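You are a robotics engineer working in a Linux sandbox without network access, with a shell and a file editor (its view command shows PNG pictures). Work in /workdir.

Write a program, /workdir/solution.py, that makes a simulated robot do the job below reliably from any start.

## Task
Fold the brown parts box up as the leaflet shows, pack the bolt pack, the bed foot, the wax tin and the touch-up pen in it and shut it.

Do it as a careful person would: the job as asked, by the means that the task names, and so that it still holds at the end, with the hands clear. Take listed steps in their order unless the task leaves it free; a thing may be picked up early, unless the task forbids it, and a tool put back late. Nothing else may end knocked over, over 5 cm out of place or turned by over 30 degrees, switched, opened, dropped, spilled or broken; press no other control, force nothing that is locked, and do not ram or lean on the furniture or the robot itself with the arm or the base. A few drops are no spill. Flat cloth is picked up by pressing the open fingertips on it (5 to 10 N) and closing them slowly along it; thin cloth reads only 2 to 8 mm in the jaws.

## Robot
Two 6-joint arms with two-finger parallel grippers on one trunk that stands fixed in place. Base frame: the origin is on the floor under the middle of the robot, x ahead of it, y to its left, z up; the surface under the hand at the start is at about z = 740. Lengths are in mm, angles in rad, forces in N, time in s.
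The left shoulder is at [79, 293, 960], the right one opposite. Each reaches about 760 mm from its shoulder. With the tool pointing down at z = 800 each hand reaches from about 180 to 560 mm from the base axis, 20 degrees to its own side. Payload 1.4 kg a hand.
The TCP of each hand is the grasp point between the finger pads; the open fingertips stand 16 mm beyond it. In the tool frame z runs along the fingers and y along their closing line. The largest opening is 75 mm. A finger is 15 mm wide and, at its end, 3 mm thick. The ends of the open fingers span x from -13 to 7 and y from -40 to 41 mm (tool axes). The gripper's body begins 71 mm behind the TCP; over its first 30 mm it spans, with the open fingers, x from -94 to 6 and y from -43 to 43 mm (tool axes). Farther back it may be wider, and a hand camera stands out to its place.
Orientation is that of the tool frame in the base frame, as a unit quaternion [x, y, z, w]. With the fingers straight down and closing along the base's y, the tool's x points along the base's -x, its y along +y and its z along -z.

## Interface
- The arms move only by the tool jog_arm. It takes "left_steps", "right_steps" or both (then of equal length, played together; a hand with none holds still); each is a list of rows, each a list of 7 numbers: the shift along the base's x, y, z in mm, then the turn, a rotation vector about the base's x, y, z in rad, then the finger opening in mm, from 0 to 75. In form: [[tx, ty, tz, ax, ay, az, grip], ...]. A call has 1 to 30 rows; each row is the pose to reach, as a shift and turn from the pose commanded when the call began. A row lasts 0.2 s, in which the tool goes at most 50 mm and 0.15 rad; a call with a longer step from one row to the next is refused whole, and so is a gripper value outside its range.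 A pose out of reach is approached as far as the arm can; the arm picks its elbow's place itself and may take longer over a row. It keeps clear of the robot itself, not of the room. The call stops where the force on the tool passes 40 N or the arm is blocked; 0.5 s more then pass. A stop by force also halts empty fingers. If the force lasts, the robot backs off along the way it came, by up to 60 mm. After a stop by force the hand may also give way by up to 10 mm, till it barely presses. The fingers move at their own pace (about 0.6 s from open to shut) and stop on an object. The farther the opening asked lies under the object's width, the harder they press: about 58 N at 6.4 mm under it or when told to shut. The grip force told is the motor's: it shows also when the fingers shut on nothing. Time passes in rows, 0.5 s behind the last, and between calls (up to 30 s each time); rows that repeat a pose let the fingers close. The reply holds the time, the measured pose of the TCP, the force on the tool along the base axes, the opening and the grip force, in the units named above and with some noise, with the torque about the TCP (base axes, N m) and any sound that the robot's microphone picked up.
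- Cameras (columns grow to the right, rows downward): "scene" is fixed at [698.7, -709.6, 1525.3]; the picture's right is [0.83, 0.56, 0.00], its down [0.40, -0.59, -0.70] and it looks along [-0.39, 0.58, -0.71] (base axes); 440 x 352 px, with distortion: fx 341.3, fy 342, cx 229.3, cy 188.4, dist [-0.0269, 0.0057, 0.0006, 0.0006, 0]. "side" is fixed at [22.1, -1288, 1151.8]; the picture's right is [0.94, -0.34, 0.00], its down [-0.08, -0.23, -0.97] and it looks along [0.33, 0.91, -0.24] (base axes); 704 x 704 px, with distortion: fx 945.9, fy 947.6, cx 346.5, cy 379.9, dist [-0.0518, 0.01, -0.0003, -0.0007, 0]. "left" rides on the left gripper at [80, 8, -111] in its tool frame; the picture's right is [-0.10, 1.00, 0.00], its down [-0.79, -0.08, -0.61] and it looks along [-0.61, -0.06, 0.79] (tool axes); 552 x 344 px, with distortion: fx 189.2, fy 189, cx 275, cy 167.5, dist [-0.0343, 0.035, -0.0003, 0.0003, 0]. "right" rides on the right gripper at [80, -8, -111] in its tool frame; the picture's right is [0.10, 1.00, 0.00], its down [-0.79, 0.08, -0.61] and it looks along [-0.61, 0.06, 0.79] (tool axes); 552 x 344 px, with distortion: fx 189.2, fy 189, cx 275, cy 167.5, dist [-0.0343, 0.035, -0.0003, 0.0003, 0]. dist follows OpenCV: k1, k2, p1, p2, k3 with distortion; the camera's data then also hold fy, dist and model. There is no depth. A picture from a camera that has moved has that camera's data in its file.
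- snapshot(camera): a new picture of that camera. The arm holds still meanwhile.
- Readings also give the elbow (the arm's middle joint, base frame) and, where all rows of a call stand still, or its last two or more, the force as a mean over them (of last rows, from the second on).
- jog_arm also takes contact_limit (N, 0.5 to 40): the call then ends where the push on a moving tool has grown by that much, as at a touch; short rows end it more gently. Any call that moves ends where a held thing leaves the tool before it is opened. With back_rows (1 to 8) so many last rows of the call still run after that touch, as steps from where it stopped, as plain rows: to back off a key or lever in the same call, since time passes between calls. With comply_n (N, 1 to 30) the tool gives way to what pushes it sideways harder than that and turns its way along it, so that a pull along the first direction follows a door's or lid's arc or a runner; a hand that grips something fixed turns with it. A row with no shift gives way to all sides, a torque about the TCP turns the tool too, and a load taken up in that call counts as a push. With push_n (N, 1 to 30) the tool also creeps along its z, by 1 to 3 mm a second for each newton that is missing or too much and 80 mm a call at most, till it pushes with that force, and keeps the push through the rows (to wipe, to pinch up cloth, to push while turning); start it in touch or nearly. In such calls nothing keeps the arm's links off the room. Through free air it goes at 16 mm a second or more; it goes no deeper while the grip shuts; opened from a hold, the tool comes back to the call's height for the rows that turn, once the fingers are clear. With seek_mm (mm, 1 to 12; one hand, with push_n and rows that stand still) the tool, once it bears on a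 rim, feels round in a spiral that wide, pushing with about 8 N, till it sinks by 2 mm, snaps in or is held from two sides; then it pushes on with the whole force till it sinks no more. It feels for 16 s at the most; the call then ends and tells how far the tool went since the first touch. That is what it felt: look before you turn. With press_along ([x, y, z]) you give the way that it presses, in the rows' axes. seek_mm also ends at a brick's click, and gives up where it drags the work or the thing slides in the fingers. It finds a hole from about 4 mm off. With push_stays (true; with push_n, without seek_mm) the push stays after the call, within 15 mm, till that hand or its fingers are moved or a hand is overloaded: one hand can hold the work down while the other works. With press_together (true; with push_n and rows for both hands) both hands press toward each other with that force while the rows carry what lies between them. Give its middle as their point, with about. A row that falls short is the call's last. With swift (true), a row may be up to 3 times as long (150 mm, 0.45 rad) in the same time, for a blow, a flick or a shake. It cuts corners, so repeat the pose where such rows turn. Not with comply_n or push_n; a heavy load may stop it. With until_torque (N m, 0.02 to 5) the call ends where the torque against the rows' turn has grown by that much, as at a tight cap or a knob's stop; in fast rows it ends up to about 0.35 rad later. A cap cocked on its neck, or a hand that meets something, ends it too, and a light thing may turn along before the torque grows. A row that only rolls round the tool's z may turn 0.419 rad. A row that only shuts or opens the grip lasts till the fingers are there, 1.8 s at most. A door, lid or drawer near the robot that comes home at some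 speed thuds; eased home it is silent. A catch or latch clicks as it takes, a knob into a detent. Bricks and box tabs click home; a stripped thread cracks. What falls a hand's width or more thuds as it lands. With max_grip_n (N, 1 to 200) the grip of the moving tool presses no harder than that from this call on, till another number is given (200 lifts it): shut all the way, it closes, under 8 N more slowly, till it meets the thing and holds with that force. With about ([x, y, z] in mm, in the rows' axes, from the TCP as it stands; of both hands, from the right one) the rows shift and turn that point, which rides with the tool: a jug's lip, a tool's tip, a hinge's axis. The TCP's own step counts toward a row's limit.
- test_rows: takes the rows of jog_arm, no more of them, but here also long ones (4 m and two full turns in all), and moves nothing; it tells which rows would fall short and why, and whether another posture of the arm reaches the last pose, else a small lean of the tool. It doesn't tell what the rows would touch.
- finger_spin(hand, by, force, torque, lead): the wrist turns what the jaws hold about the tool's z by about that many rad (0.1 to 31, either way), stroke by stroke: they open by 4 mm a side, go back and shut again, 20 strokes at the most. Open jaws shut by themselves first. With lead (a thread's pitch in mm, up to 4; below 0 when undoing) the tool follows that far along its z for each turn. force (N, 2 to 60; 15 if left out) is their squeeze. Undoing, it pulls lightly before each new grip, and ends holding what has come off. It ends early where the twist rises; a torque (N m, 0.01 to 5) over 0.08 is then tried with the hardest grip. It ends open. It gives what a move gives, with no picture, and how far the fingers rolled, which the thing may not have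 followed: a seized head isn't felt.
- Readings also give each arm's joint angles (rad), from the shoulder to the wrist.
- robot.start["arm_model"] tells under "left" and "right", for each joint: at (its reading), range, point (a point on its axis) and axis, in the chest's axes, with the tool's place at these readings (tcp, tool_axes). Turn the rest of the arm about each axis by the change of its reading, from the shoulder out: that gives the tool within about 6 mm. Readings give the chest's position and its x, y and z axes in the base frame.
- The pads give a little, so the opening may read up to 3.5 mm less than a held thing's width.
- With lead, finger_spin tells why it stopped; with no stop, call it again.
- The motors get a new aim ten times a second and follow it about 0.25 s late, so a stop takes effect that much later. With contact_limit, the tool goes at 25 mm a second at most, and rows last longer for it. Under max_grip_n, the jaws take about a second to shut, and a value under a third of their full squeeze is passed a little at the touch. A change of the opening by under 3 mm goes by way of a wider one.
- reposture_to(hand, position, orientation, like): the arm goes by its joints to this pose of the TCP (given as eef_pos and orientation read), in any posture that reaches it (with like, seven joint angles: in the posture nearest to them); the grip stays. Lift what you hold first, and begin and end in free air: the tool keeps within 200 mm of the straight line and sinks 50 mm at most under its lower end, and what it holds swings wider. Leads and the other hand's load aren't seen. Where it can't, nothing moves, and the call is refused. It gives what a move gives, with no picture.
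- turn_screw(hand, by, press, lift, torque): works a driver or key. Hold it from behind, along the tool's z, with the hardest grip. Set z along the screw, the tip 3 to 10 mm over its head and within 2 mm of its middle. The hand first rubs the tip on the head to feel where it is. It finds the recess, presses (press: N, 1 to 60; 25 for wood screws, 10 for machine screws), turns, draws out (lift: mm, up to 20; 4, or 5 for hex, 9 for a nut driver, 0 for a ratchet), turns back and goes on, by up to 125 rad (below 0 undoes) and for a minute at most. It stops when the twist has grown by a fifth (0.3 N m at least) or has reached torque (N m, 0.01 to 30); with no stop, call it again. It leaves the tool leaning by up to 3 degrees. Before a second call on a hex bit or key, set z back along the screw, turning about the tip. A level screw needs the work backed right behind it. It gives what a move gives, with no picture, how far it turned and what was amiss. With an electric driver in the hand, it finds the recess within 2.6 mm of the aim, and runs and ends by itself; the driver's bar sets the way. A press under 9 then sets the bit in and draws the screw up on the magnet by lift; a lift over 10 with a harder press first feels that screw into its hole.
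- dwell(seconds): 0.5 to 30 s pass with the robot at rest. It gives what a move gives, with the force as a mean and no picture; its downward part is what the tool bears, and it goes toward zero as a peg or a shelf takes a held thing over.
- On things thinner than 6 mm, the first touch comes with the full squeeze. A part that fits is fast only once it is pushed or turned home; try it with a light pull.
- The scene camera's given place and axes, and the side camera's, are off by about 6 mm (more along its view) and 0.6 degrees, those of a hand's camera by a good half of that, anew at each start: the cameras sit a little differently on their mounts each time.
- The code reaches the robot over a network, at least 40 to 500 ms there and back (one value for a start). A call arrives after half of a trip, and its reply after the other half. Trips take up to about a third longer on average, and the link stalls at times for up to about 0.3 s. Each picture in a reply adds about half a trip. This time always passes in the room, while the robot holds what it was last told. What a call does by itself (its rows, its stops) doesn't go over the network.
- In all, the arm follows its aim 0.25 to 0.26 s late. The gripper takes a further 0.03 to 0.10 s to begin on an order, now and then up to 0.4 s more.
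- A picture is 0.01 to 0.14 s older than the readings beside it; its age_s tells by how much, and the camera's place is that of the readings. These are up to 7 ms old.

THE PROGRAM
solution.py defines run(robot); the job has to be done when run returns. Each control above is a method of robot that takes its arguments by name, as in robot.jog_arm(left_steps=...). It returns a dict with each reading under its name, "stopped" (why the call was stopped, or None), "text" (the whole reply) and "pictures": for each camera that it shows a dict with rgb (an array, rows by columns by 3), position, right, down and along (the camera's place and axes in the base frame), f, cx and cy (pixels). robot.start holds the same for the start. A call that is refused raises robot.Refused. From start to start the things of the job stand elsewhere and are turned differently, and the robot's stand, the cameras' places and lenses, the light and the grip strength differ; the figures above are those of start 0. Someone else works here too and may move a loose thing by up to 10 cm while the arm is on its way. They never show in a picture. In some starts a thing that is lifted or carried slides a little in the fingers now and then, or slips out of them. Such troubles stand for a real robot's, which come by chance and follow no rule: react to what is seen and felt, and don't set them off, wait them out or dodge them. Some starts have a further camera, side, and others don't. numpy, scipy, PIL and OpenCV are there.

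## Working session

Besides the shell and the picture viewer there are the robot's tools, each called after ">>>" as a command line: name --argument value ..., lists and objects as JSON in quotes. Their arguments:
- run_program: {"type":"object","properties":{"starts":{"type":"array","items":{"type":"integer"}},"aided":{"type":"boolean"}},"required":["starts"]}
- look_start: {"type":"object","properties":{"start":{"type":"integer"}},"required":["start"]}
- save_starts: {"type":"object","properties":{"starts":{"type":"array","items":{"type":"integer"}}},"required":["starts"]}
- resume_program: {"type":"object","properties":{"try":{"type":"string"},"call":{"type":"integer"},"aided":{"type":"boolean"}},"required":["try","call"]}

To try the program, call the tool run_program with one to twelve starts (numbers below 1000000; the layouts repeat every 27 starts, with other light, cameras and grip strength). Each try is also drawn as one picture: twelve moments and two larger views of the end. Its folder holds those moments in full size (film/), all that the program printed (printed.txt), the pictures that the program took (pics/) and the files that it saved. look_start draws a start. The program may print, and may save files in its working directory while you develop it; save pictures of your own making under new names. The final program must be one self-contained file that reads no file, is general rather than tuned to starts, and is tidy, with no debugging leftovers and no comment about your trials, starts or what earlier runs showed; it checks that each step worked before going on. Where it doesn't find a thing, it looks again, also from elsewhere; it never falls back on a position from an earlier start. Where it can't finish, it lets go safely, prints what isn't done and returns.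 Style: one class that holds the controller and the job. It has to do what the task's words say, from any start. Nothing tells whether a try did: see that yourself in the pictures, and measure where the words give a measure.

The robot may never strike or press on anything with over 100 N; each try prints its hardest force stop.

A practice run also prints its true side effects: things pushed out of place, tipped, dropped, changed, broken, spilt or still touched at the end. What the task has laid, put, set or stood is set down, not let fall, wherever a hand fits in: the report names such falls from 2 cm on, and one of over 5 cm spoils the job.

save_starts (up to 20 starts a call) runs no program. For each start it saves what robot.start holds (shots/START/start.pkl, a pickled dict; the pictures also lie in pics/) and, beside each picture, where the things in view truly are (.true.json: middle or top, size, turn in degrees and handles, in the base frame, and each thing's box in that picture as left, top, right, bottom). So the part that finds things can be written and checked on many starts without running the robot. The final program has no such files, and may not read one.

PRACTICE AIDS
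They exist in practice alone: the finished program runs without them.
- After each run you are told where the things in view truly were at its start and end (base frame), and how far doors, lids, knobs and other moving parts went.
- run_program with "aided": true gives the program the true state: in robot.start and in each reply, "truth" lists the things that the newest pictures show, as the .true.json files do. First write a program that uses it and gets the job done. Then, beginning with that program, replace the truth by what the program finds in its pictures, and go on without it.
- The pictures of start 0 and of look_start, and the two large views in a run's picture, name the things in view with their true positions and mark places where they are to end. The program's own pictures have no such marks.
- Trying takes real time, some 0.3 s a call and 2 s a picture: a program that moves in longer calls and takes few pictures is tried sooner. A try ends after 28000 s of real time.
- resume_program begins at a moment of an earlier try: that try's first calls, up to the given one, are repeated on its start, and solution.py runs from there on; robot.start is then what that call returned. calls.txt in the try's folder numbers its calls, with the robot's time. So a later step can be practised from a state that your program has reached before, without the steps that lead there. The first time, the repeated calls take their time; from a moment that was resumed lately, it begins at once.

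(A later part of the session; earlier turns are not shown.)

>>> run_program --starts '[248,260,243,256,258,235,236,238,247,250]' --aided true

```text
start 248: the program ran to its end; ended at 1782 s after 1136 calls; force stops 0; side effects: none; picture: runs/087_start248/film.png
truly, at the start (base frame, mm): brown parts box middle [477.0, -34.0, 741.0], turned 13.0 degrees; bolt pack middle [362.0, -337.0, 751.0], turned -41.0 degrees; brown parts box inside top [477.0, -32.0, 743.0], turned 13.0 degrees; bed foot middle [517.0, -426.0, 751.0], turned -96.0 degrees; wax tin middle [611.0, 311.0, 750.0], turned -150.0 degrees; touch-up pen middle [507.0, 395.0, 749.0], turned 85.0 degrees; brown parts box left lid wing middle [317.0, 178.0, 741.0], turned to 0.0 degrees (shut 90.0, open 0.0); brown parts box left front ear middle [392.0, -180.0, 741.0], turned to -0.0 degrees (shut 90.0, open 0.0); brown parts box left side middle [363.0, -61.0, 741.0], turned to 0.0 degrees (shut 90.0, open 0.0); brown parts box left back ear middle [335.0, 58.0, 741.0], turned to 0.0 degrees (shut 90.0, open 0.0); brown parts box lid middle [422.0, 199.0, 741.0], turned to 0.0 degrees (shut 90.0, open 0.0); brown parts box back wall middle [449.0, 85.0, 741.0], turned to -0.0 degrees (shut 90.0, open 0.0); brown parts box lid flap middle [396.0, 308.0, 741.0], turned to 0.0 degrees (shut 90.0, open 0.0); brown parts box front wall middle [505.0, -153.0, 741.0], turned to -0.0 degrees (shut 90.0, open 0.0); brown parts box wall top middle [512.0, -181.0, 741.0], turned to -0.0 degrees (shut 90.0, open 0.0); brown parts box inner wall middle [519.0, -209.0, 741.0], turned to 0.0 degrees (shut 90.0, open 0.0)
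truly, at the end (base frame, mm): brown parts box middle [520.0, -175.0, 741.0], turned 34.0 degrees; bolt pack middle [557.0, -152.0, 754.0], turned 122.0 degrees; brown parts box inside top [519.0, -173.0, 743.0], turned 34.0 degrees; bed foot middle [485.0, -238.0, 754.0], turned 34.0 degrees; wax tin middle [448.0, -163.0, 753.0], turned -29.0 degrees; touch-up pen middle [491.0, -167.0, 752.0], turned 22.0 degrees; brown parts box left lid wing middle [378.0, -128.0, 876.0], turned to 78.4 degrees (shut 90.0, open 0.0); brown parts box left side middle [444.0, -226.0, 767.0], turned to 88.7 degrees (shut 90.0, open 0.0); brown parts box lid middle [443.0, -61.0, 871.0], turned to 37.5 degrees (shut 90.0, open 0.0); brown parts box left back ear middle [415.0, -133.0, 768.0], turned to 89.1 degrees (shut 90.0, open 0.0); brown parts box lid flap middle [451.0, -73.0, 964.0], turned to 88.6 degrees (shut 90.0, open 0.0); brown parts box right lid wing middle [527.0, -28.0, 876.0], turned to 87.3 degrees (shut 90.0, open 0.0); brown parts box back wall middle [456.0, -81.0, 761.0], turned to 48.2 degrees (shut 90.0, open 0.0); brown parts box wall top middle [572.0, -252.0, 793.0], turned to 80.4 degrees (shut 90.0, open 0.0); brown parts box right back ear middle [520.0, -63.0, 767.0], turned to 91.5 degrees (shut 90.0, open 0.0); brown parts box inner wall middle [570.0, -249.0, 769.0], turned to 98.7 degrees (shut 90.0, open 0.0)
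truly, parts that move: brown parts box left lid wing turns from 90 (shut) to 0 (open) degrees: 0 at the start, 0 to 133.5 on the way, 78.4 at the end; brown parts box left front ear turns from 90 (shut) to 0 (open) degrees: -0 at the start, -26.4 to 137.5 on the way, 89.6 at the end; brown parts box left side turns from 90 (shut) to 0 (open) degrees: 0 at the start, -0.1 to 146.5 on the way, 88.7 at the end; brown parts box left back ear turns from 90 (shut) to 0 (open) degrees: 0 at the start, -25 to 150 on the way, 89.1 at the end; brown parts box lid turns from 90 (shut) to 0 (open) degrees: 0 at the start, -4.8 to 71.5 on the way, 37.5 at the end; brown parts box back wall turns from 90 (shut) to 0 (open) degrees: -0 at the start, -2.8 to 90.6 on the way, 48.2 at the end; brown parts box lid flap turns from 90 (shut) to 0 (open) degrees: 0 at the start, 0 to 148.6 on the way, 88.6 at the end; brown parts box front wall turns from 90 (shut) to 0 (open) degrees: -0 at the start, -3.1 to 90.5 on the way, 89.5 at the end
Trouble in shutting the lid: the right hand cannot reach far enough.
Trouble in shutting the lid: the lid has caught on something.
Trouble in shutting the lid: the lid has caught on something.

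start 260: the program ran to its end; ended at 2001 s after 1132 calls; force stops 0; side effects: none; picture: runs/087_start260/film.png
truly, at the start (base frame, mm): brown parts box middle [319.0, -80.0, 741.0], turned 0.0 degrees; bolt pack middle [261.0, -455.0, 751.0], turned -179.0 degrees; brown parts box inside top [319.0, -79.0, 743.0], turned 0.0 degrees; bed foot middle [555.0, -230.0, 751.0], turned -174.0 degrees; wax tin middle [555.0, 91.0, 750.0], turned -40.0 degrees; touch-up pen middle [295.0, 347.0, 749.0], turned 89.0 degrees; brown parts box front wall middle [320.0, -203.0, 741.0], turned to -0.0 degrees (shut 90.0, open 0.0); brown parts box wall top middle [320.0, -232.0, 741.0], turned to -0.0 degrees (shut 90.0, open 0.0); brown parts box inner wall middle [320.0, -260.0, 741.0], turned to 0.0 degrees (shut 90.0, open 0.0); brown parts box right front ear middle [437.0, -202.0, 741.0], turned to -0.0 degrees (shut 90.0, open 0.0); brown parts box left front ear middle [203.0, -203.0, 741.0], turned to -0.0 degrees (shut 90.0, open 0.0); brown parts box right side middle [436.0, -80.0, 741.0], turned to 0.0 degrees (shut 90.0, open 0.0); brown parts box back wall middle [318.0, 42.0, 741.0], turned to -0.0 degrees (shut 90.0, open 0.0); brown parts box left back ear middle [201.0, 41.0, 741.0], turned to 0.0 degrees (shut 90.0, open 0.0); brown parts box left side middle [202.0, -81.0, 741.0], turned to 0.0 degrees (shut 90.0, open 0.0); brown parts box lid middle [318.0, 159.0, 741.0], turned to 0.0 degrees (shut 90.0, open 0.0)
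truly, at the end (base frame, mm): brown parts box middle [463.0, -143.0, 741.0], turned 20.0 degrees; bolt pack middle [506.0, -124.0, 754.0], turned -71.0 degrees; bed foot middle [427.0, -186.0, 754.0], turned -71.0 degrees; touch-up pen middle [470.0, -132.0, 752.0], turned 23.0 degrees; brown parts box left lid wing middle [381.0, -174.0, 801.0], turned to 89.7 degrees (shut 90.0, open 0.0); brown parts box lid flap middle [492.0, -224.0, 825.0], turned to 87.8 degrees (shut 90.0, open 0.0); brown parts box left side middle [377.0, -175.0, 767.0], turned to 91.5 degrees (shut 90.0, open 0.0); brown parts box lid middle [460.0, -136.0, 819.0], turned to 72.8 degrees (shut 90.0, open 0.0); brown parts box wall top middle [495.0, -231.0, 793.0], turned to 78.8 degrees (shut 90.0, open 0.0); brown parts box front wall middle [496.0, -234.0, 767.0], turned to 89.6 degrees (shut 90.0, open 0.0); brown parts box back wall middle [429.0, -53.0, 767.0], turned to 90.5 degrees (shut 90.0, open 0.0); brown parts box right side middle [548.0, -112.0, 767.0], turned to 90.8 degrees (shut 90.0, open 0.0); brown parts box right back ear middle [489.0, -35.0, 767.0], turned to 90.5 degrees (shut 90.0, open 0.0); leaflet middle [741.0, -152.0, 873.0], turned -91.0 degrees
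truly, parts that move: brown parts box front wall turns from 90 (shut) to 0 (open) degrees: -0 at the start, -4.4 to 90.5 on the way, 89.6 at the end; brown parts box wall top turns from 90 (shut) to 0 (open) degrees: -0 at the start, -0 to 97.4 on the way, 78.8 at the end; brown parts box inner wall turns from 90 (shut) to 0 (open) degrees: 0 at the start, 0 to 111 on the way, 100.3 at the end; brown parts box right front ear turns from 90 (shut) to 0 (open) degrees: -0 at the start, -45.2 to 137.8 on the way, 89.6 at the end; brown parts box left front ear turns from 90 (shut) to 0 (open) degrees: -0 at the start, -26.3 to 137.5 on the way, 89.6 at the end; brown parts box right side turns from 90 (shut) to 0 (open) degrees: 0 at the start, -0.6 to 152 on the way, 90.8 at the end; brown parts box back wall turns from 90 (shut) to 0 (open) degrees: -0 at the start, -2.9 to 90.6 on the way, 90.5 at the end; brown parts box left back ear turns from 90 (shut) to 0 (open) degrees: 0 at the start, -23.9 to 149.5 on the way, 90 at the end
Trouble in shutting the lid: the right hand cannot reach far enough.
Trouble in sliding the box: the right hand has no room.
Trouble in sliding the box: the right hand has no room.
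Trouble in sliding the box: the right hand has no room.
Trouble in shutting the lid: the right hand cannot reach far enough.
Trouble in sliding the box: the right hand has no room.
Trouble in sliding the box: the right hand has no room.
Trouble in sliding the box: the right hand has no room.
Trouble in sliding the box: the right hand has no room.
Trouble in sliding the box: the right hand has no room.
Trouble in sliding the box: the right hand has no room.
Trouble in shutting the lid: the right hand cannot reach far enough.
Trouble in sliding the box: the right hand has no room.
Trouble in sliding the box: the right hand has no room.
Trouble in sliding the box: the right hand has no room.
Trouble in sliding the box: the right hand has no room.
Trouble in sliding the box: the right hand has no room.
Trouble in sliding the box: the right hand has no room.

start 243: the program ran to its end; ended at 1589 s after 878 calls; force stops 0; side effects: none; picture: runs/087_start243/film.png
truly, at the start (base frame, mm): brown parts box middle [466.0, -21.0, 741.0], turned 3.0 degrees; bolt pack middle [540.0, -431.0, 751.0], turned -109.0 degrees; brown parts box inside top [466.0, -19.0, 743.0], turned 3.0 degrees; bed foot middle [419.0, -475.0, 751.0], turned 164.0 degrees; wax tin middle [484.0, 426.0, 750.0], turned 46.0 degrees; touch-up pen middle [347.0, 391.0, 749.0], turned 100.0 degrees; brown parts box left back ear middle [344.0, 96.0, 741.0], turned to 0.0 degrees (shut 90.0, open 0.0); brown parts box left lid wing middle [348.0, 217.0, 741.0], turned to 0.0 degrees (shut 90.0, open 0.0); brown parts box left side middle [349.0, -26.0, 741.0], turned to 0.0 degrees (shut 90.0, open 0.0); brown parts box back wall middle [461.0, 102.0, 741.0], turned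 to -0.0 degrees (shut 90.0, open 0.0); brown parts box lid middle [456.0, 219.0, 741.0], turned to 0.0 degrees (shut 90.0, open 0.0); brown parts box left front ear middle [354.0, -148.0, 741.0], turned to -0.0 degrees (shut 90.0, open 0.0); brown parts box lid flap middle [451.0, 331.0, 741.0], turned to 0.0 degrees (shut 90.0, open 0.0); brown parts box inner wall middle [474.0, -200.0, 741.0], turned to 0.0 degrees (shut 90.0, open 0.0); brown parts box right back ear middle [578.0, 106.0, 741.0], turned to 0.0 degrees (shut 90.0, open 0.0); brown parts box front wall middle [471.0, -143.0, 741.0], turned to -0.0 degrees (shut 90.0, open 0.0)
truly, at the end (base frame, mm): brown parts box middle [436.0, -122.0, 741.0], turned 11.0 degrees; brown parts box wall top middle [453.0, -214.0, 793.0], turned to 79.6 degrees (shut 90.0, open 0.0); brown parts box inner wall middle [452.0, -210.0, 769.0], turned to 99.4 degrees (shut 90.0, open 0.0); brown parts box front wall middle [453.0, -217.0, 767.0], turned to 89.5 degrees (shut 90.0, open 0.0); brown parts box left lid wing middle [349.0, -137.0, 769.0], turned to 87.9 degrees (shut 90.0, open 0.0); brown parts box left side middle [345.0, -139.0, 767.0], turned to 89.5 degrees (shut 90.0, open 0.0); brown parts box lid middle [435.0, -118.0, 789.0], turned to 91.6 degrees (shut 90.0, open 0.0); brown parts box right side middle [526.0, -105.0, 767.0], turned to 89.6 degrees (shut 90.0, open 0.0); brown parts box back wall middle [418.0, -27.0, 767.0], turned to 90.5 degrees (shut 90.0, open 0.0); leaflet middle [706.0, 88.0, 873.0], turned -87.0 degrees
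truly, parts that move: brown parts box left back ear turns from 90 (shut) to 0 (open) degrees: 0 at the start, -24.2 to 149.5 on the way, 90 at the end; brown parts box left lid wing turns from 90 (shut) to 0 (open) degrees: 0 at the start, 0 to 133.1 on the way, 87.9 at the end; brown parts box left side turns from 90 (shut) to 0 (open) degrees: 0 at the start, -0.1 to 146.2 on the way, 89.5 at the end; brown parts box back wall turns from 90 (shut) to 0 (open) degrees: -0 at the start, -2.9 to 90.7 on the way, 90.5 at the end; brown parts box lid turns from 90 (shut) to 0 (open) degrees: 0 at the start, -4.9 to 91.6 on the way, 91.6 at the end; brown parts box left front ear turns from 90 (shut) to 0 (open) degrees: -0 at the start, -25.5 to 137.7 on the way, 89.6 at the end; brown parts box lid flap turns from 90 (shut) to 0 (open) degrees: 0 at the start, 0 to 144.5 on the way, 88.7 at the end; brown parts box inner wall turns from 90 (shut) to 0 (open) degrees: 0 at the start, 0 to 111.3 on the way, 99.4 at the end

start 256: the program ran to its end; ended at 1739 s after 1098 calls; force stops 0; side effects: none; picture: runs/087_start256/film.png
truly, at the start (base frame, mm): brown parts box middle [497.0, -41.0, 741.0], turned -26.0 degrees; bolt pack middle [521.0, -368.0, 751.0], turned -1.0 degrees; brown parts box inside top [498.0, -39.0, 743.0], turned -26.0 degrees; bed foot middle [401.0, -446.0, 751.0], turned -60.0 degrees; wax tin middle [371.0, 194.0, 750.0], turned -58.0 degrees; touch-up pen middle [371.0, 299.0, 749.0], turned 131.0 degrees; brown parts box left side middle [392.0, 11.0, 741.0], turned to 0.0 degrees (shut 90.0, open 0.0); brown parts box left back ear middle [446.0, 120.0, 741.0], turned to 0.0 degrees (shut 90.0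, open 0.0); brown parts box left front ear middle [338.0, -99.0, 741.0], turned to -0.0 degrees (shut 90.0, open 0.0); brown parts box left lid wing middle [508.0, 224.0, 741.0], turned to 0.0 degrees (shut 90.0, open 0.0); brown parts box back wall middle [551.0, 69.0, 741.0], turned to -0.0 degrees (shut 90.0, open 0.0); brown parts box front wall middle [443.0, -150.0, 741.0], turned to -0.0 degrees (shut 90.0, open 0.0); brown parts box lid middle [603.0, 174.0, 741.0], turned to 0.0 degrees (shut 90.0, open 0.0); brown parts box wall top middle [430.0, -176.0, 741.0], turned to -0.0 degrees (shut 90.0, open 0.0); brown parts box inner wall middle [417.0, -202.0, 741.0], turned to 0.0 degrees (shut 90.0, open 0.0); brown parts box right side middle [602.0, -93.0, 741.0], turned to 0.0 degrees (shut 90.0, open 0.0)
truly, at the end (base frame, mm): brown parts box middle [486.0, -175.0, 741.0], turned 25.0 degrees; bolt pack middle [524.0, -151.0, 754.0], turned -66.0 degrees; brown parts box inside top [485.0, -174.0, 743.0], turned 25.0 degrees; bed foot middle [453.0, -222.0, 754.0], turned 25.0 degrees; wax tin middle [419.0, -152.0, 753.0], turned -119.0 degrees; touch-up pen middle [481.0, -163.0, 752.0], turned 23.0 degrees; brown parts box lid middle [412.0, -15.0, 857.0], turned to 19.4 degrees (shut 90.0, open 0.0); brown parts box lid flap middle [402.0, 8.0, 949.0], turned to 86.5 degrees (shut 90.0, open 0.0); brown parts box left lid wing middle [339.0, -66.0, 870.0], turned to 88.1 degrees (shut 90.0, open 0.0); brown parts box left side middle [402.0, -214.0, 767.0], turned to 88.8 degrees (shut 90.0, open 0.0); brown parts box right lid wing middle [501.0, 9.0, 870.0], turned to 80.2 degrees (shut 90.0, open 0.0); brown parts box left back ear middle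 [389.0, -117.0, 768.0], turned to 89.6 degrees (shut 90.0, open 0.0); brown parts box back wall middle [437.0, -70.0, 759.0], turned to 42.8 degrees (shut 90.0, open 0.0); brown parts box wall top middle [525.0, -260.0, 793.0], turned to 79.1 degrees (shut 90.0, open 0.0); brown parts box right back ear middle [504.0, -65.0, 767.0], turned to 90.7 degrees (shut 90.0, open 0.0); brown parts box inner wall middle [523.0, -257.0, 769.0], turned to 100.0 degrees (shut 90.0, open 0.0)
truly, parts that move: brown parts box left side turns from 90 (shut) to 0 (open) degrees: 0 at the start, -0.1 to 146 on the way, 88.8 at the end; brown parts box left back ear turns from 90 (shut) to 0 (open) degrees: 0 at the start, -23.5 to 149.6 on the way, 89.6 at the end; brown parts box left front ear turns from 90 (shut) to 0 (open) degrees: -0 at the start, -24.9 to 137.4 on the way, 89.6 at the end; brown parts box left lid wing turns from 90 (shut) to 0 (open) degrees: 0 at the start, 0 to 147.3 on the way, 88.1 at the end; brown parts box back wall turns from 90 (shut) to 0 (open) degrees: -0 at the start, -2.8 to 90.6 on the way, 42.8 at the end; brown parts box front wall turns from 90 (shut) to 0 (open) degrees: -0 at the start, -3.6 to 90.5 on the way, 89.6 at the end; brown parts box lid turns from 90 (shut) to 0 (open) degrees: 0 at the start, -3 to 40.3 on the way, 19.4 at the end; brown parts box wall top turns from 90 (shut) to 0 (open) degrees: -0 at the start, -0 to 97.4 on the way, 79.1 at the end
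Trouble in shutting the lid: the lid has caught on something.
Trouble in shutting the lid: the lid has caught on something.
Trouble in shutting the lid: the lid has caught on something.

start 258: the program ran to its end; ended at 1542 s after 1006 calls; force stops 0; side effects: none; picture: runs/087_start258/film.png
truly, at the start (base frame, mm): brown parts box middle [464.0, -139.0, 741.0], turned -4.0 degrees; bolt pack middle [629.0, -333.0, 751.0], turned -19.0 degrees; brown parts box inside top [464.0, -137.0, 743.0], turned -4.0 degrees; bed foot middle [448.0, -510.0, 751.0], turned 169.0 degrees; wax tin middle [312.0, 259.0, 750.0], turned -12.0 degrees; touch-up pen middle [438.0, 349.0, 749.0], turned 116.0 degrees; brown parts box left lid wing middle [375.0, 111.0, 741.0], turned to 0.0 degrees (shut 90.0, open 0.0); brown parts box left back ear middle [356.0, -9.0, 741.0], turned to 0.0 degrees (shut 90.0, open 0.0); brown parts box lid middle [482.0, 100.0, 741.0], turned to 0.0 degrees (shut 90.0, open 0.0); brown parts box left front ear middle [338.0, -252.0, 741.0], turned to -0.0 degrees (shut 90.0, open 0.0); brown parts box back wall middle [473.0, -17.0, 741.0], turned to -0.0 degrees (shut 90.0, open 0.0); brown parts box left side middle [347.0, -130.0, 741.0], turned to 0.0 degrees (shut 90.0, open 0.0); brown parts box lid flap middle [490.0, 212.0, 741.0], turned to 0.0 degrees (shut 90.0, open 0.0); brown parts box front wall middle [454.0, -261.0, 741.0], turned to -0.0 degrees (shut 90.0, open 0.0); brown parts box wall top middle [452.0, -290.0, 741.0], turned to -0.0 degrees (shut 90.0, open 0.0); brown parts box inner wall middle [450.0, -318.0, 741.0], turned to 0.0 degrees (shut 90.0, open 0.0)
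truly, at the end (base frame, mm): brown parts box middle [388.0, -21.0, 741.0], turned 2.0 degrees; brown parts box wall top middle [391.0, -115.0, 793.0], turned to 80.8 degrees (shut 90.0, open 0.0); brown parts box front wall middle [392.0, -118.0, 767.0], turned to 89.5 degrees (shut 90.0, open 0.0); brown parts box inner wall middle [391.0, -111.0, 768.0], turned to 98.3 degrees (shut 90.0, open 0.0); brown parts box back wall middle [385.0, 75.0, 767.0], turned to 90.5 degrees (shut 90.0, open 0.0); brown parts box lid middle [388.0, -17.0, 789.0], turned to 91.6 degrees (shut 90.0, open 0.0); brown parts box left lid wing middle [301.0, -22.0, 769.0], turned to 88.0 degrees (shut 90.0, open 0.0); brown parts box left side middle [297.0, -24.0, 767.0], turned to 89.9 degrees (shut 90.0, open 0.0); brown parts box right lid wing middle [476.0, -17.0, 769.0], turned to 88.0 degrees (shut 90.0, open 0.0); brown parts box right side middle [480.0, -18.0, 767.0], turned to 89.9 degrees (shut 90.0, open 0.0)
truly, parts that move: brown parts box left lid wing turns from 90 (shut) to 0 (open) degrees: 0 at the start, 0 to 142.6 on the way, 88 at the end; brown parts box left back ear turns from 90 (shut) to 0 (open) degrees: 0 at the start, -30.6 to 149.2 on the way, 90 at the end; brown parts box lid turns from 90 (shut) to 0 (open) degrees: 0 at the start, -4.8 to 91.6 on the way, 91.6 at the end; brown parts box left front ear turns from 90 (shut) to 0 (open) degrees: -0 at the start, -31.4 to 137.2 on the way, 89.6 at the end; brown parts box back wall turns from 90 (shut) to 0 (open) degrees: -0 at the start, -2.8 to 90.5 on the way, 90.5 at the end; brown parts box left side turns from 90 (shut) to 0 (open) degrees: 0 at the start, -0.1 to 148.6 on the way, 89.9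 at the end; brown parts box lid flap turns from 90 (shut) to 0 (open) degrees: 0 at the start, 0 to 143.7 on the way, 88.7 at the end; brown parts box front wall turns from 90 (shut) to 0 (open) degrees: -0 at the start, -2.8 to 90.5 on the way, 89.5 at the end
Trouble in folding the side+: the left hand cannot reach far enough.
Trouble in folding the side+: the box is no longer where it was.
Trouble in raising the front wall: the box is no longer where it was.

start 235: the program ran to its end; ended at 1515 s after 879 calls; force stops 0; side effects: none; picture: runs/087_start235/film.png
truly, at the start (base frame, mm): brown parts box middle [485.0, -220.0, 741.0], turned 22.0 degrees; bolt pack middle [538.0, -541.0, 751.0], turned -25.0 degrees; brown parts box inside top [484.0, -219.0, 743.0], turned 22.0 degrees; bed foot middle [438.0, -484.0, 751.0], turned 154.0 degrees; wax tin middle [364.0, 190.0, 750.0], turned 124.0 degrees; touch-up pen middle [562.0, 201.0, 749.0], turned 74.0 degrees; brown parts box left lid wing middle [295.0, -35.0, 741.0], turned to 0.0 degrees (shut 90.0, open 0.0); brown parts box lid flap middle [354.0, 106.0, 741.0], turned to 0.0 degrees (shut 90.0, open 0.0); brown parts box lid middle [396.0, 2.0, 741.0], turned to 0.0 degrees (shut 90.0, open 0.0); brown parts box left back ear middle [331.0, -151.0, 741.0], turned to 0.0 degrees (shut 90.0, open 0.0); brown parts box back wall middle [439.0, -107.0, 741.0], turned to -0.0 degrees (shut 90.0, open 0.0); brown parts box right lid wing middle [494.0, 45.0, 741.0], turned to 0.0 degrees (shut 90.0, open 0.0); brown parts box right back ear middle [548.0, -64.0, 741.0], turned to 0.0 degrees (shut 90.0, open 0.0); brown parts box left front ear middle [421.0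, -377.0, 741.0], turned to -0.0 degrees (shut 90.0, open 0.0); brown parts box left side middle [376.0, -264.0, 741.0], turned to 0.0 degrees (shut 90.0, open 0.0); brown parts box right side middle [594.0, -177.0, 741.0], turned to 0.0 degrees (shut 90.0, open 0.0)
truly, at the end (base frame, mm): brown parts box middle [392.0, -20.0, 741.0], turned 2.0 degrees; brown parts box wall top middle [396.0, -114.0, 793.0], turned to 78.9 degrees (shut 90.0, open 0.0); brown parts box front wall middle [396.0, -117.0, 767.0], turned to 89.6 degrees (shut 90.0, open 0.0); brown parts box inner wall middle [396.0, -110.0, 769.0], turned to 100.2 degrees (shut 90.0, open 0.0); brown parts box back wall middle [388.0, 76.0, 767.0], turned to 90.5 degrees (shut 90.0, open 0.0); brown parts box lid middle [392.0, -16.0, 789.0], turned to 91.6 degrees (shut 90.0, open 0.0); brown parts box left lid wing middle [304.0, -22.0, 769.0], turned to 88.0 degrees (shut 90.0, open 0.0); brown parts box left side middle [300.0, -24.0, 767.0], turned to 89.5 degrees (shut 90.0, open 0.0); brown parts box right side middle [483.0, -17.0, 767.0], turned to 90.6 degrees (shut 90.0, open 0.0)
truly, parts that move: brown parts box left lid wing turns from 90 (shut) to 0 (open) degrees: 0 at the start, 0 to 142.3 on the way, 88 at the end; brown parts box lid flap turns from 90 (shut) to 0 (open) degrees: 0 at the start, 0 to 143 on the way, 88.7 at the end; brown parts box lid turns from 90 (shut) to 0 (open) degrees: 0 at the start, -2.2 to 91.6 on the way, 91.6 at the end; brown parts box left back ear turns from 90 (shut) to 0 (open) degrees: 0 at the start, -23 to 150 on the way, 90.4 at the end; brown parts box back wall turns from 90 (shut) to 0 (open) degrees: -0 at the start, -2.8 to 90.5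 on the way, 90.5 at the end; brown parts box right lid wing turns from 90 (shut) to 0 (open) degrees: 0 at the start, 0 to 148.4 on the way, 88.7 at the end; brown parts box right back ear turns from 90 (shut) to 0 (open) degrees: 0 at the start, -45.6 to 151.4 on the way, 90.2 at the end; brown parts box left front ear turns from 90 (shut) to 0 (open) degrees: -0 at the start, -25.5 to 138 on the way, 89.6 at the end

start 236: the program ran to its end; ended at 1754 s after 1039 calls; force stops 0; side effects: none; picture: runs/087_start236/film.png
truly, at the start (base frame, mm): brown parts box middle [390.0, 10.0, 741.0], turned -5.0 degrees; bolt pack middle [640.0, -359.0, 751.0], turned 83.0 degrees; brown parts box inside top [390.0, 12.0, 743.0], turned -5.0 degrees; bed foot middle [376.0, -290.0, 751.0], turned -102.0 degrees; wax tin middle [506.0, 474.0, 750.0], turned -141.0 degrees; touch-up pen middle [358.0, 450.0, 749.0], turned 121.0 degrees; brown parts box left front ear middle [263.0, -102.0, 741.0], turned to -0.0 degrees (shut 90.0, open 0.0); brown parts box left lid wing middle [303.0, 261.0, 741.0], turned to 0.0 degrees (shut 90.0, open 0.0); brown parts box wall top middle [377.0, -141.0, 741.0], turned to -0.0 degrees (shut 90.0, open 0.0); brown parts box front wall middle [380.0, -112.0, 741.0], turned to -0.0 degrees (shut 90.0, open 0.0); brown parts box inner wall middle [375.0, -169.0, 741.0], turned to 0.0 degrees (shut 90.0, open 0.0); brown parts box lid middle [410.0, 248.0, 741.0], turned to 0.0 degrees (shut 90.0, open 0.0); brown parts box left back ear middle [283.0, 141.0, 741.0], turned to 0.0 degrees (shut 90.0, open 0.0); brown parts box back wall middle [400.0, 132.0, 741.0], turned to -0.0 degrees (shut 90.0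, open 0.0); brown parts box left side middle [273.0, 20.0, 741.0], turned to 0.0 degrees (shut 90.0, open 0.0); brown parts box lid flap middle [419.0, 360.0, 741.0], turned to 0.0 degrees (shut 90.0, open 0.0)
truly, at the end (base frame, mm): brown parts box middle [400.0, -27.0, 741.0], turned 7.0 degrees; bolt pack middle [447.0, -19.0, 754.0], turned 96.0 degrees; brown parts box inside top [400.0, -25.0, 743.0], turned 7.0 degrees; bed foot middle [359.0, -70.0, 754.0], turned 7.0 degrees; wax tin middle [345.0, 11.0, 753.0], turned 142.0 degrees; touch-up pen middle [403.0, -21.0, 752.0], turned 7.0 degrees; brown parts box lid flap middle [408.0, -89.0, 905.0], turned to 31.9 degrees (shut 90.0, open 0.0); brown parts box wall top middle [412.0, -120.0, 793.0], turned to 81.9 degrees (shut 90.0, open 0.0); brown parts box front wall middle [412.0, -123.0, 767.0], turned to 89.5 degrees (shut 90.0, open 0.0); brown parts box back wall middle [388.0, 72.0, 767.0], turned to 82.1 degrees (shut 90.0, open 0.0); brown parts box left lid wing middle [311.0, -22.0, 834.0], turned to 88.0 degrees (shut 90.0, open 0.0); brown parts box lid middle [396.0, 4.0, 848.0], turned to 60.5 degrees (shut 90.0, open 0.0); brown parts box left back ear middle [326.0, 58.0, 767.0], turned to 89.0 degrees (shut 90.0, open 0.0); brown parts box right back ear middle [451.0, 74.0, 767.0], turned to 89.5 degrees (shut 90.0, open 0.0); brown parts box left side middle [309.0, -38.0, 767.0], turned to 89.1 degrees (shut 90.0, open 0.0); brown parts box right lid wing middle [485.0, 0.0, 834.0], turned to 87.9 degrees (shut 90.0, open 0.0)
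truly, parts that move: brown parts box left front ear turns from 90 (shut) to 0 (open) degrees: -0 at the start, -27 to 137.7 on the way, 89.6 at the end; brown parts box left lid wing turns from 90 (shut) to 0 (open) degrees: 0 at the start, 0 to 148 on the way, 88 at the end; brown parts box wall top turns from 90 (shut) to 0 (open) degrees: -0 at the start, -0 to 97.3 on the way, 81.9 at the end; brown parts box front wall turns from 90 (shut) to 0 (open) degrees: -0 at the start, -1.9 to 90.5 on the way, 89.5 at the end; brown parts box inner wall turns from 90 (shut) to 0 (open) degrees: 0 at the start, 0 to 109.9 on the way, 97.2 at the end; brown parts box lid turns from 90 (shut) to 0 (open) degrees: 0 at the start, -5.1 to 88.1 on the way, 60.5 at the end; brown parts box left back ear turns from 90 (shut) to 0 (open) degrees: 0 at the start, -26 to 149.5 on the way, 89 at the end; brown parts box back wall turns from 90 (shut) to 0 (open) degrees: -0 at the start, -9.3 to 90.5 on the way, 82.1 at the end
Trouble in folding the flap: the fingers missed the flap.

start 238: the program ran to its end; ended at 1554 s after 895 calls; force stops 0; side effects: none; picture: runs/087_start238/film.png
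truly, at the start (base frame, mm): brown parts box middle [415.0, 0.0, 741.0], turned 18.0 degrees; bolt pack middle [598.0, -339.0, 751.0], turned -12.0 degrees; brown parts box inside top [414.0, 1.0, 743.0], turned 18.0 degrees; bed foot middle [352.0, -385.0, 751.0], turned 106.0 degrees; wax tin middle [612.0, 327.0, 750.0], turned -178.0 degrees; touch-up pen middle [479.0, 389.0, 749.0], turned 105.0 degrees; brown parts box left front ear middle [342.0, -153.0, 741.0], turned to -0.0 degrees (shut 90.0, open 0.0); brown parts box left side middle [303.0, -37.0, 741.0], turned to 0.0 degrees (shut 90.0, open 0.0); brown parts box front wall middle [453.0, -116.0, 741.0], turned to -0.0 degrees (shut 90.0, open 0.0); brown parts box wall top middle [462.0, -144.0, 741.0], turned to -0.0 degrees (shut 90.0, open 0.0); brown parts box inner wall middle [471.0, -170.0, 741.0], turned to 0.0 degrees (shut 90.0, open 0.0); brown parts box left back ear middle [265.0, 78.0, 741.0], turned to 0.0 degrees (shut 90.0, open 0.0); brown parts box left lid wing middle [236.0, 196.0, 741.0], turned to 0.0 degrees (shut 90.0, open 0.0); brown parts box back wall middle [376.0, 116.0, 741.0], turned to -0.0 degrees (shut 90.0, open 0.0); brown parts box lid middle [339.0, 227.0, 741.0], turned to 0.0 degrees (shut 90.0, open 0.0); brown parts box right front ear middle [564.0, -79.0, 741.0], turned to -0.0 degrees (shut 90.0, open 0.0)
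truly, at the end (base frame, mm): brown parts box middle [392.0, -19.0, 741.0], turned 4.0 degrees; brown parts box wall top middle [398.0, -113.0, 793.0], turned to 81.5 degrees (shut 90.0, open 0.0); brown parts box front wall middle [398.0, -116.0, 767.0], turned to 89.5 degrees (shut 90.0, open 0.0); brown parts box inner wall middle [397.0, -109.0, 768.0], turned to 97.6 degrees (shut 90.0, open 0.0); brown parts box back wall middle [385.0, 77.0, 767.0], turned to 90.5 degrees (shut 90.0, open 0.0); brown parts box lid middle [391.0, -15.0, 789.0], turned to 91.6 degrees (shut 90.0, open 0.0); brown parts box left lid wing middle [304.0, -23.0, 769.0], turned to 88.0 degrees (shut 90.0, open 0.0); brown parts box left side middle [300.0, -25.0, 767.0], turned to 89.7 degrees (shut 90.0, open 0.0); brown parts box right side middle [483.0, -14.0, 767.0], turned to 90.3 degrees (shut 90.0, open 0.0)
truly, parts that move: brown parts box left front ear turns from 90 (shut) to 0 (open) degrees: -0 at the start, -27.9 to 137.2 on the way, 89.6 at the end; brown parts box left side turns from 90 (shut) to 0 (open) degrees: 0 at the start, -0.1 to 147.4 on the way, 89.7 at the end; brown parts box front wall turns from 90 (shut) to 0 (open) degrees: -0 at the start, -0.8 to 90.5 on the way, 89.5 at the end; brown parts box wall top turns from 90 (shut) to 0 (open) degrees: -0 at the start, -0 to 97.9 on the way, 81.5 at the end; brown parts box inner wall turns from 90 (shut) to 0 (open) degrees: 0 at the start, 0 to 111 on the way, 97.6 at the end; brown parts box left back ear turns from 90 (shut) to 0 (open) degrees: 0 at the start, -27.9 to 150.2 on the way, 90 at the end; brown parts box left lid wing turns from 90 (shut) to 0 (open) degrees: 0 at the start, 0 to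 144.5 on the way, 88 at the end; brown parts box back wall turns from 90 (shut) to 0 (open) degrees: -0 at the start, -2.9 to 90.5 on the way, 90.5 at the end

start 247: the program ran to its end; ended at 1553 s after 934 calls; force stops 0; side effects: none; picture: runs/087_start247/film.png
truly, at the start (base frame, mm): brown parts box middle [484.0, -69.0, 741.0], turned 28.0 degrees; bolt pack middle [361.0, -354.0, 751.0], turned 169.0 degrees; brown parts box inside top [483.0, -68.0, 743.0], turned 28.0 degrees; bed foot middle [636.0, -308.0, 751.0], turned 143.0 degrees; wax tin middle [659.0, 95.0, 750.0], turned 94.0 degrees; touch-up pen middle [525.0, 301.0, 749.0], turned 93.0 degrees; brown parts box left lid wing middle [275.0, 95.0, 741.0], turned to 0.0 degrees (shut 90.0, open 0.0); brown parts box left side middle [380.0, -124.0, 741.0], turned to 0.0 degrees (shut 90.0, open 0.0); brown parts box lid middle [372.0, 142.0, 741.0], turned to -0.0 degrees (shut 90.0, open 0.0); brown parts box left front ear middle [438.0, -232.0, 741.0], turned to -0.0 degrees (shut 90.0, open 0.0); brown parts box lid flap middle [319.0, 241.0, 741.0], turned to 0.0 degrees (shut 90.0, open 0.0); brown parts box left back ear middle [323.0, -17.0, 741.0], turned to 0.0 degrees (shut 90.0, open 0.0); brown parts box back wall middle [426.0, 39.0, 741.0], turned to -0.0 degrees (shut 90.0, open 0.0); brown parts box right lid wing middle [465.0, 195.0, 741.0], turned to 0.0 degrees (shut 90.0, open 0.0); brown parts box front wall middle [541.0, -178.0, 741.0], turned to -0.0 degrees (shut 90.0, open 0.0); brown parts box wall top middle [554.0, -203.0, 741.0], turned to -0.0 degrees (shut 90.0, open 0.0)
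truly, at the end (base frame, mm): brown parts box middle [388.0, -16.0, 741.0], turned 2.0 degrees; brown parts box wall top middle [392.0, -110.0, 793.0], turned to 80.4 degrees (shut 90.0, open 0.0); brown parts box front wall middle [392.0, -113.0, 767.0], turned to 89.5 degrees (shut 90.0, open 0.0); brown parts box inner wall middle [392.0, -106.0, 769.0], turned to 98.7 degrees (shut 90.0, open 0.0); brown parts box back wall middle [384.0, 80.0, 767.0], turned to 90.5 degrees (shut 90.0, open 0.0); brown parts box lid middle [388.0, -12.0, 789.0], turned to 91.6 degrees (shut 90.0, open 0.0); brown parts box left lid wing middle [300.0, -18.0, 769.0], turned to 88.0 degrees (shut 90.0, open 0.0); brown parts box left side middle [296.0, -20.0, 767.0], turned to 89.5 degrees (shut 90.0, open 0.0); brown parts box right lid wing middle [476.0, -11.0, 769.0], turned to 88.1 degrees (shut 90.0, open 0.0); brown parts box right side middle [479.0, -13.0, 767.0], turned to 90.6 degrees (shut 90.0, open 0.0)
truly, parts that move: brown parts box left lid wing turns from 90 (shut) to 0 (open) degrees: 0 at the start, 0 to 146.5 on the way, 88 at the end; brown parts box left side turns from 90 (shut) to 0 (open) degrees: 0 at the start, -0.2 to 145.8 on the way, 89.5 at the end; brown parts box lid turns from 90 (shut) to 0 (open) degrees: -0 at the start, -1.6 to 91.6 on the way, 91.6 at the end; brown parts box left front ear turns from 90 (shut) to 0 (open) degrees: -0 at the start, -24.5 to 137.5 on the way, 89.6 at the end; brown parts box lid flap turns from 90 (shut) to 0 (open) degrees: 0 at the start, 0 to 143.9 on the way, 88.7 at the end; brown parts box left back ear turns from 90 (shut) to 0 (open) degrees: 0 at the start, -22.9 to 149.5 on the way, 91.1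 at the end; brown parts box back wall turns from 90 (shut) to 0 (open) degrees: -0 at the start, -2.9 to 90.5 on the way, 90.5 at the end; brown parts box right lid wing turns from 90 (shut) to 0 (open) degrees: 0 at the start, 0 to 146.7 on the way, 88.1 at the end

start 250: the program ran to its end; ended at 1773 s after 896 calls; force stops 0; side effects: none; picture: runs/087_start250/film.png
truly, at the start (base frame, mm): brown parts box middle [510.0, -180.0, 741.0], turned -12.0 degrees; bolt pack middle [777.0, -364.0, 751.0], turned 168.0 degrees; brown parts box inside top [511.0, -179.0, 743.0], turned -12.0 degrees; bed foot middle [554.0, -534.0, 751.0], turned -45.0 degrees; wax tin middle [598.0, 286.0, 750.0], turned 89.0 degrees; touch-up pen middle [492.0, 261.0, 749.0], turned 84.0 degrees; brown parts box left front ear middle [369.0, -275.0, 741.0], turned to -0.0 degrees (shut 90.0, open 0.0); brown parts box left side middle [396.0, -155.0, 741.0], turned to 0.0 degrees (shut 90.0, open 0.0); brown parts box front wall middle [484.0, -300.0, 741.0], turned to -0.0 degrees (shut 90.0, open 0.0); brown parts box wall top middle [478.0, -328.0, 741.0], turned to -0.0 degrees (shut 90.0, open 0.0); brown parts box inner wall middle [471.0, -356.0, 741.0], turned to 0.0 degrees (shut 90.0, open 0.0); brown parts box left back ear middle [422.0, -36.0, 741.0], turned to 0.0 degrees (shut 90.0, open 0.0); brown parts box back wall middle [537.0, -61.0, 741.0], turned to -0.0 degrees (shut 90.0, open 0.0); brown parts box right front ear middle [598.0, -325.0, 741.0], turned to -0.0 degrees (shut 90.0, open 0.0); brown parts box right side middle [625.0, -206.0, 741.0], turned to 0.0 degrees (shut 90.0, open 0.0); brown parts box lid flap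 middle [586.0, 163.0, 741.0], turned to 0.0 degrees (shut 90.0, open 0.0)
truly, at the end (base frame, mm): brown parts box wall top middle [423.0, -110.0, 793.0], turned to 81.8 degrees (shut 90.0, open 0.0); brown parts box front wall middle [423.0, -114.0, 767.0], turned to 89.5 degrees (shut 90.0, open 0.0); brown parts box inner wall middle [422.0, -106.0, 768.0], turned to 97.3 degrees (shut 90.0, open 0.0); brown parts box back wall middle [411.0, 79.0, 767.0], turned to 90.5 degrees (shut 90.0, open 0.0); brown parts box lid middle [417.0, -12.0, 789.0], turned to 91.6 degrees (shut 90.0, open 0.0); brown parts box left lid wing middle [329.0, -20.0, 769.0], turned to 88.0 degrees (shut 90.0, open 0.0); brown parts box left side middle [326.0, -22.0, 767.0], turned to 89.5 degrees (shut 90.0, open 0.0); brown parts box right side middle [508.0, -11.0, 767.0], turned to 90.1 degrees (shut 90.0, open 0.0)
truly, parts that move: brown parts box left front ear turns from 90 (shut) to 0 (open) degrees: -0 at the start, -20.6 to 136.9 on the way, 89.6 at the end; brown parts box left side turns from 90 (shut) to 0 (open) degrees: 0 at the start, -0.2 to 143.8 on the way, 89.5 at the end; brown parts box front wall turns from 90 (shut) to 0 (open) degrees: -0 at the start, -4.1 to 90.5 on the way, 89.5 at the end; brown parts box wall top turns from 90 (shut) to 0 (open) degrees: -0 at the start, -0 to 106.8 on the way, 81.8 at the end; brown parts box inner wall turns from 90 (shut) to 0 (open) degrees: 0 at the start, 0 to 109.5 on the way, 97.3 at the end; brown parts box left back ear turns from 90 (shut) to 0 (open) degrees: 0 at the start, -17.7 to 150.2 on the way, 92 at the end; brown parts box back wall turns from 90 (shut) to 0 (open) degrees: -0 at the start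, -2.9 to 90.5 on the way, 90.5 at the end; brown parts box right front ear turns from 90 (shut) to 0 (open) degrees: -0 at the start, -40.8 to 136.5 on the way, 89.6 at the end
```

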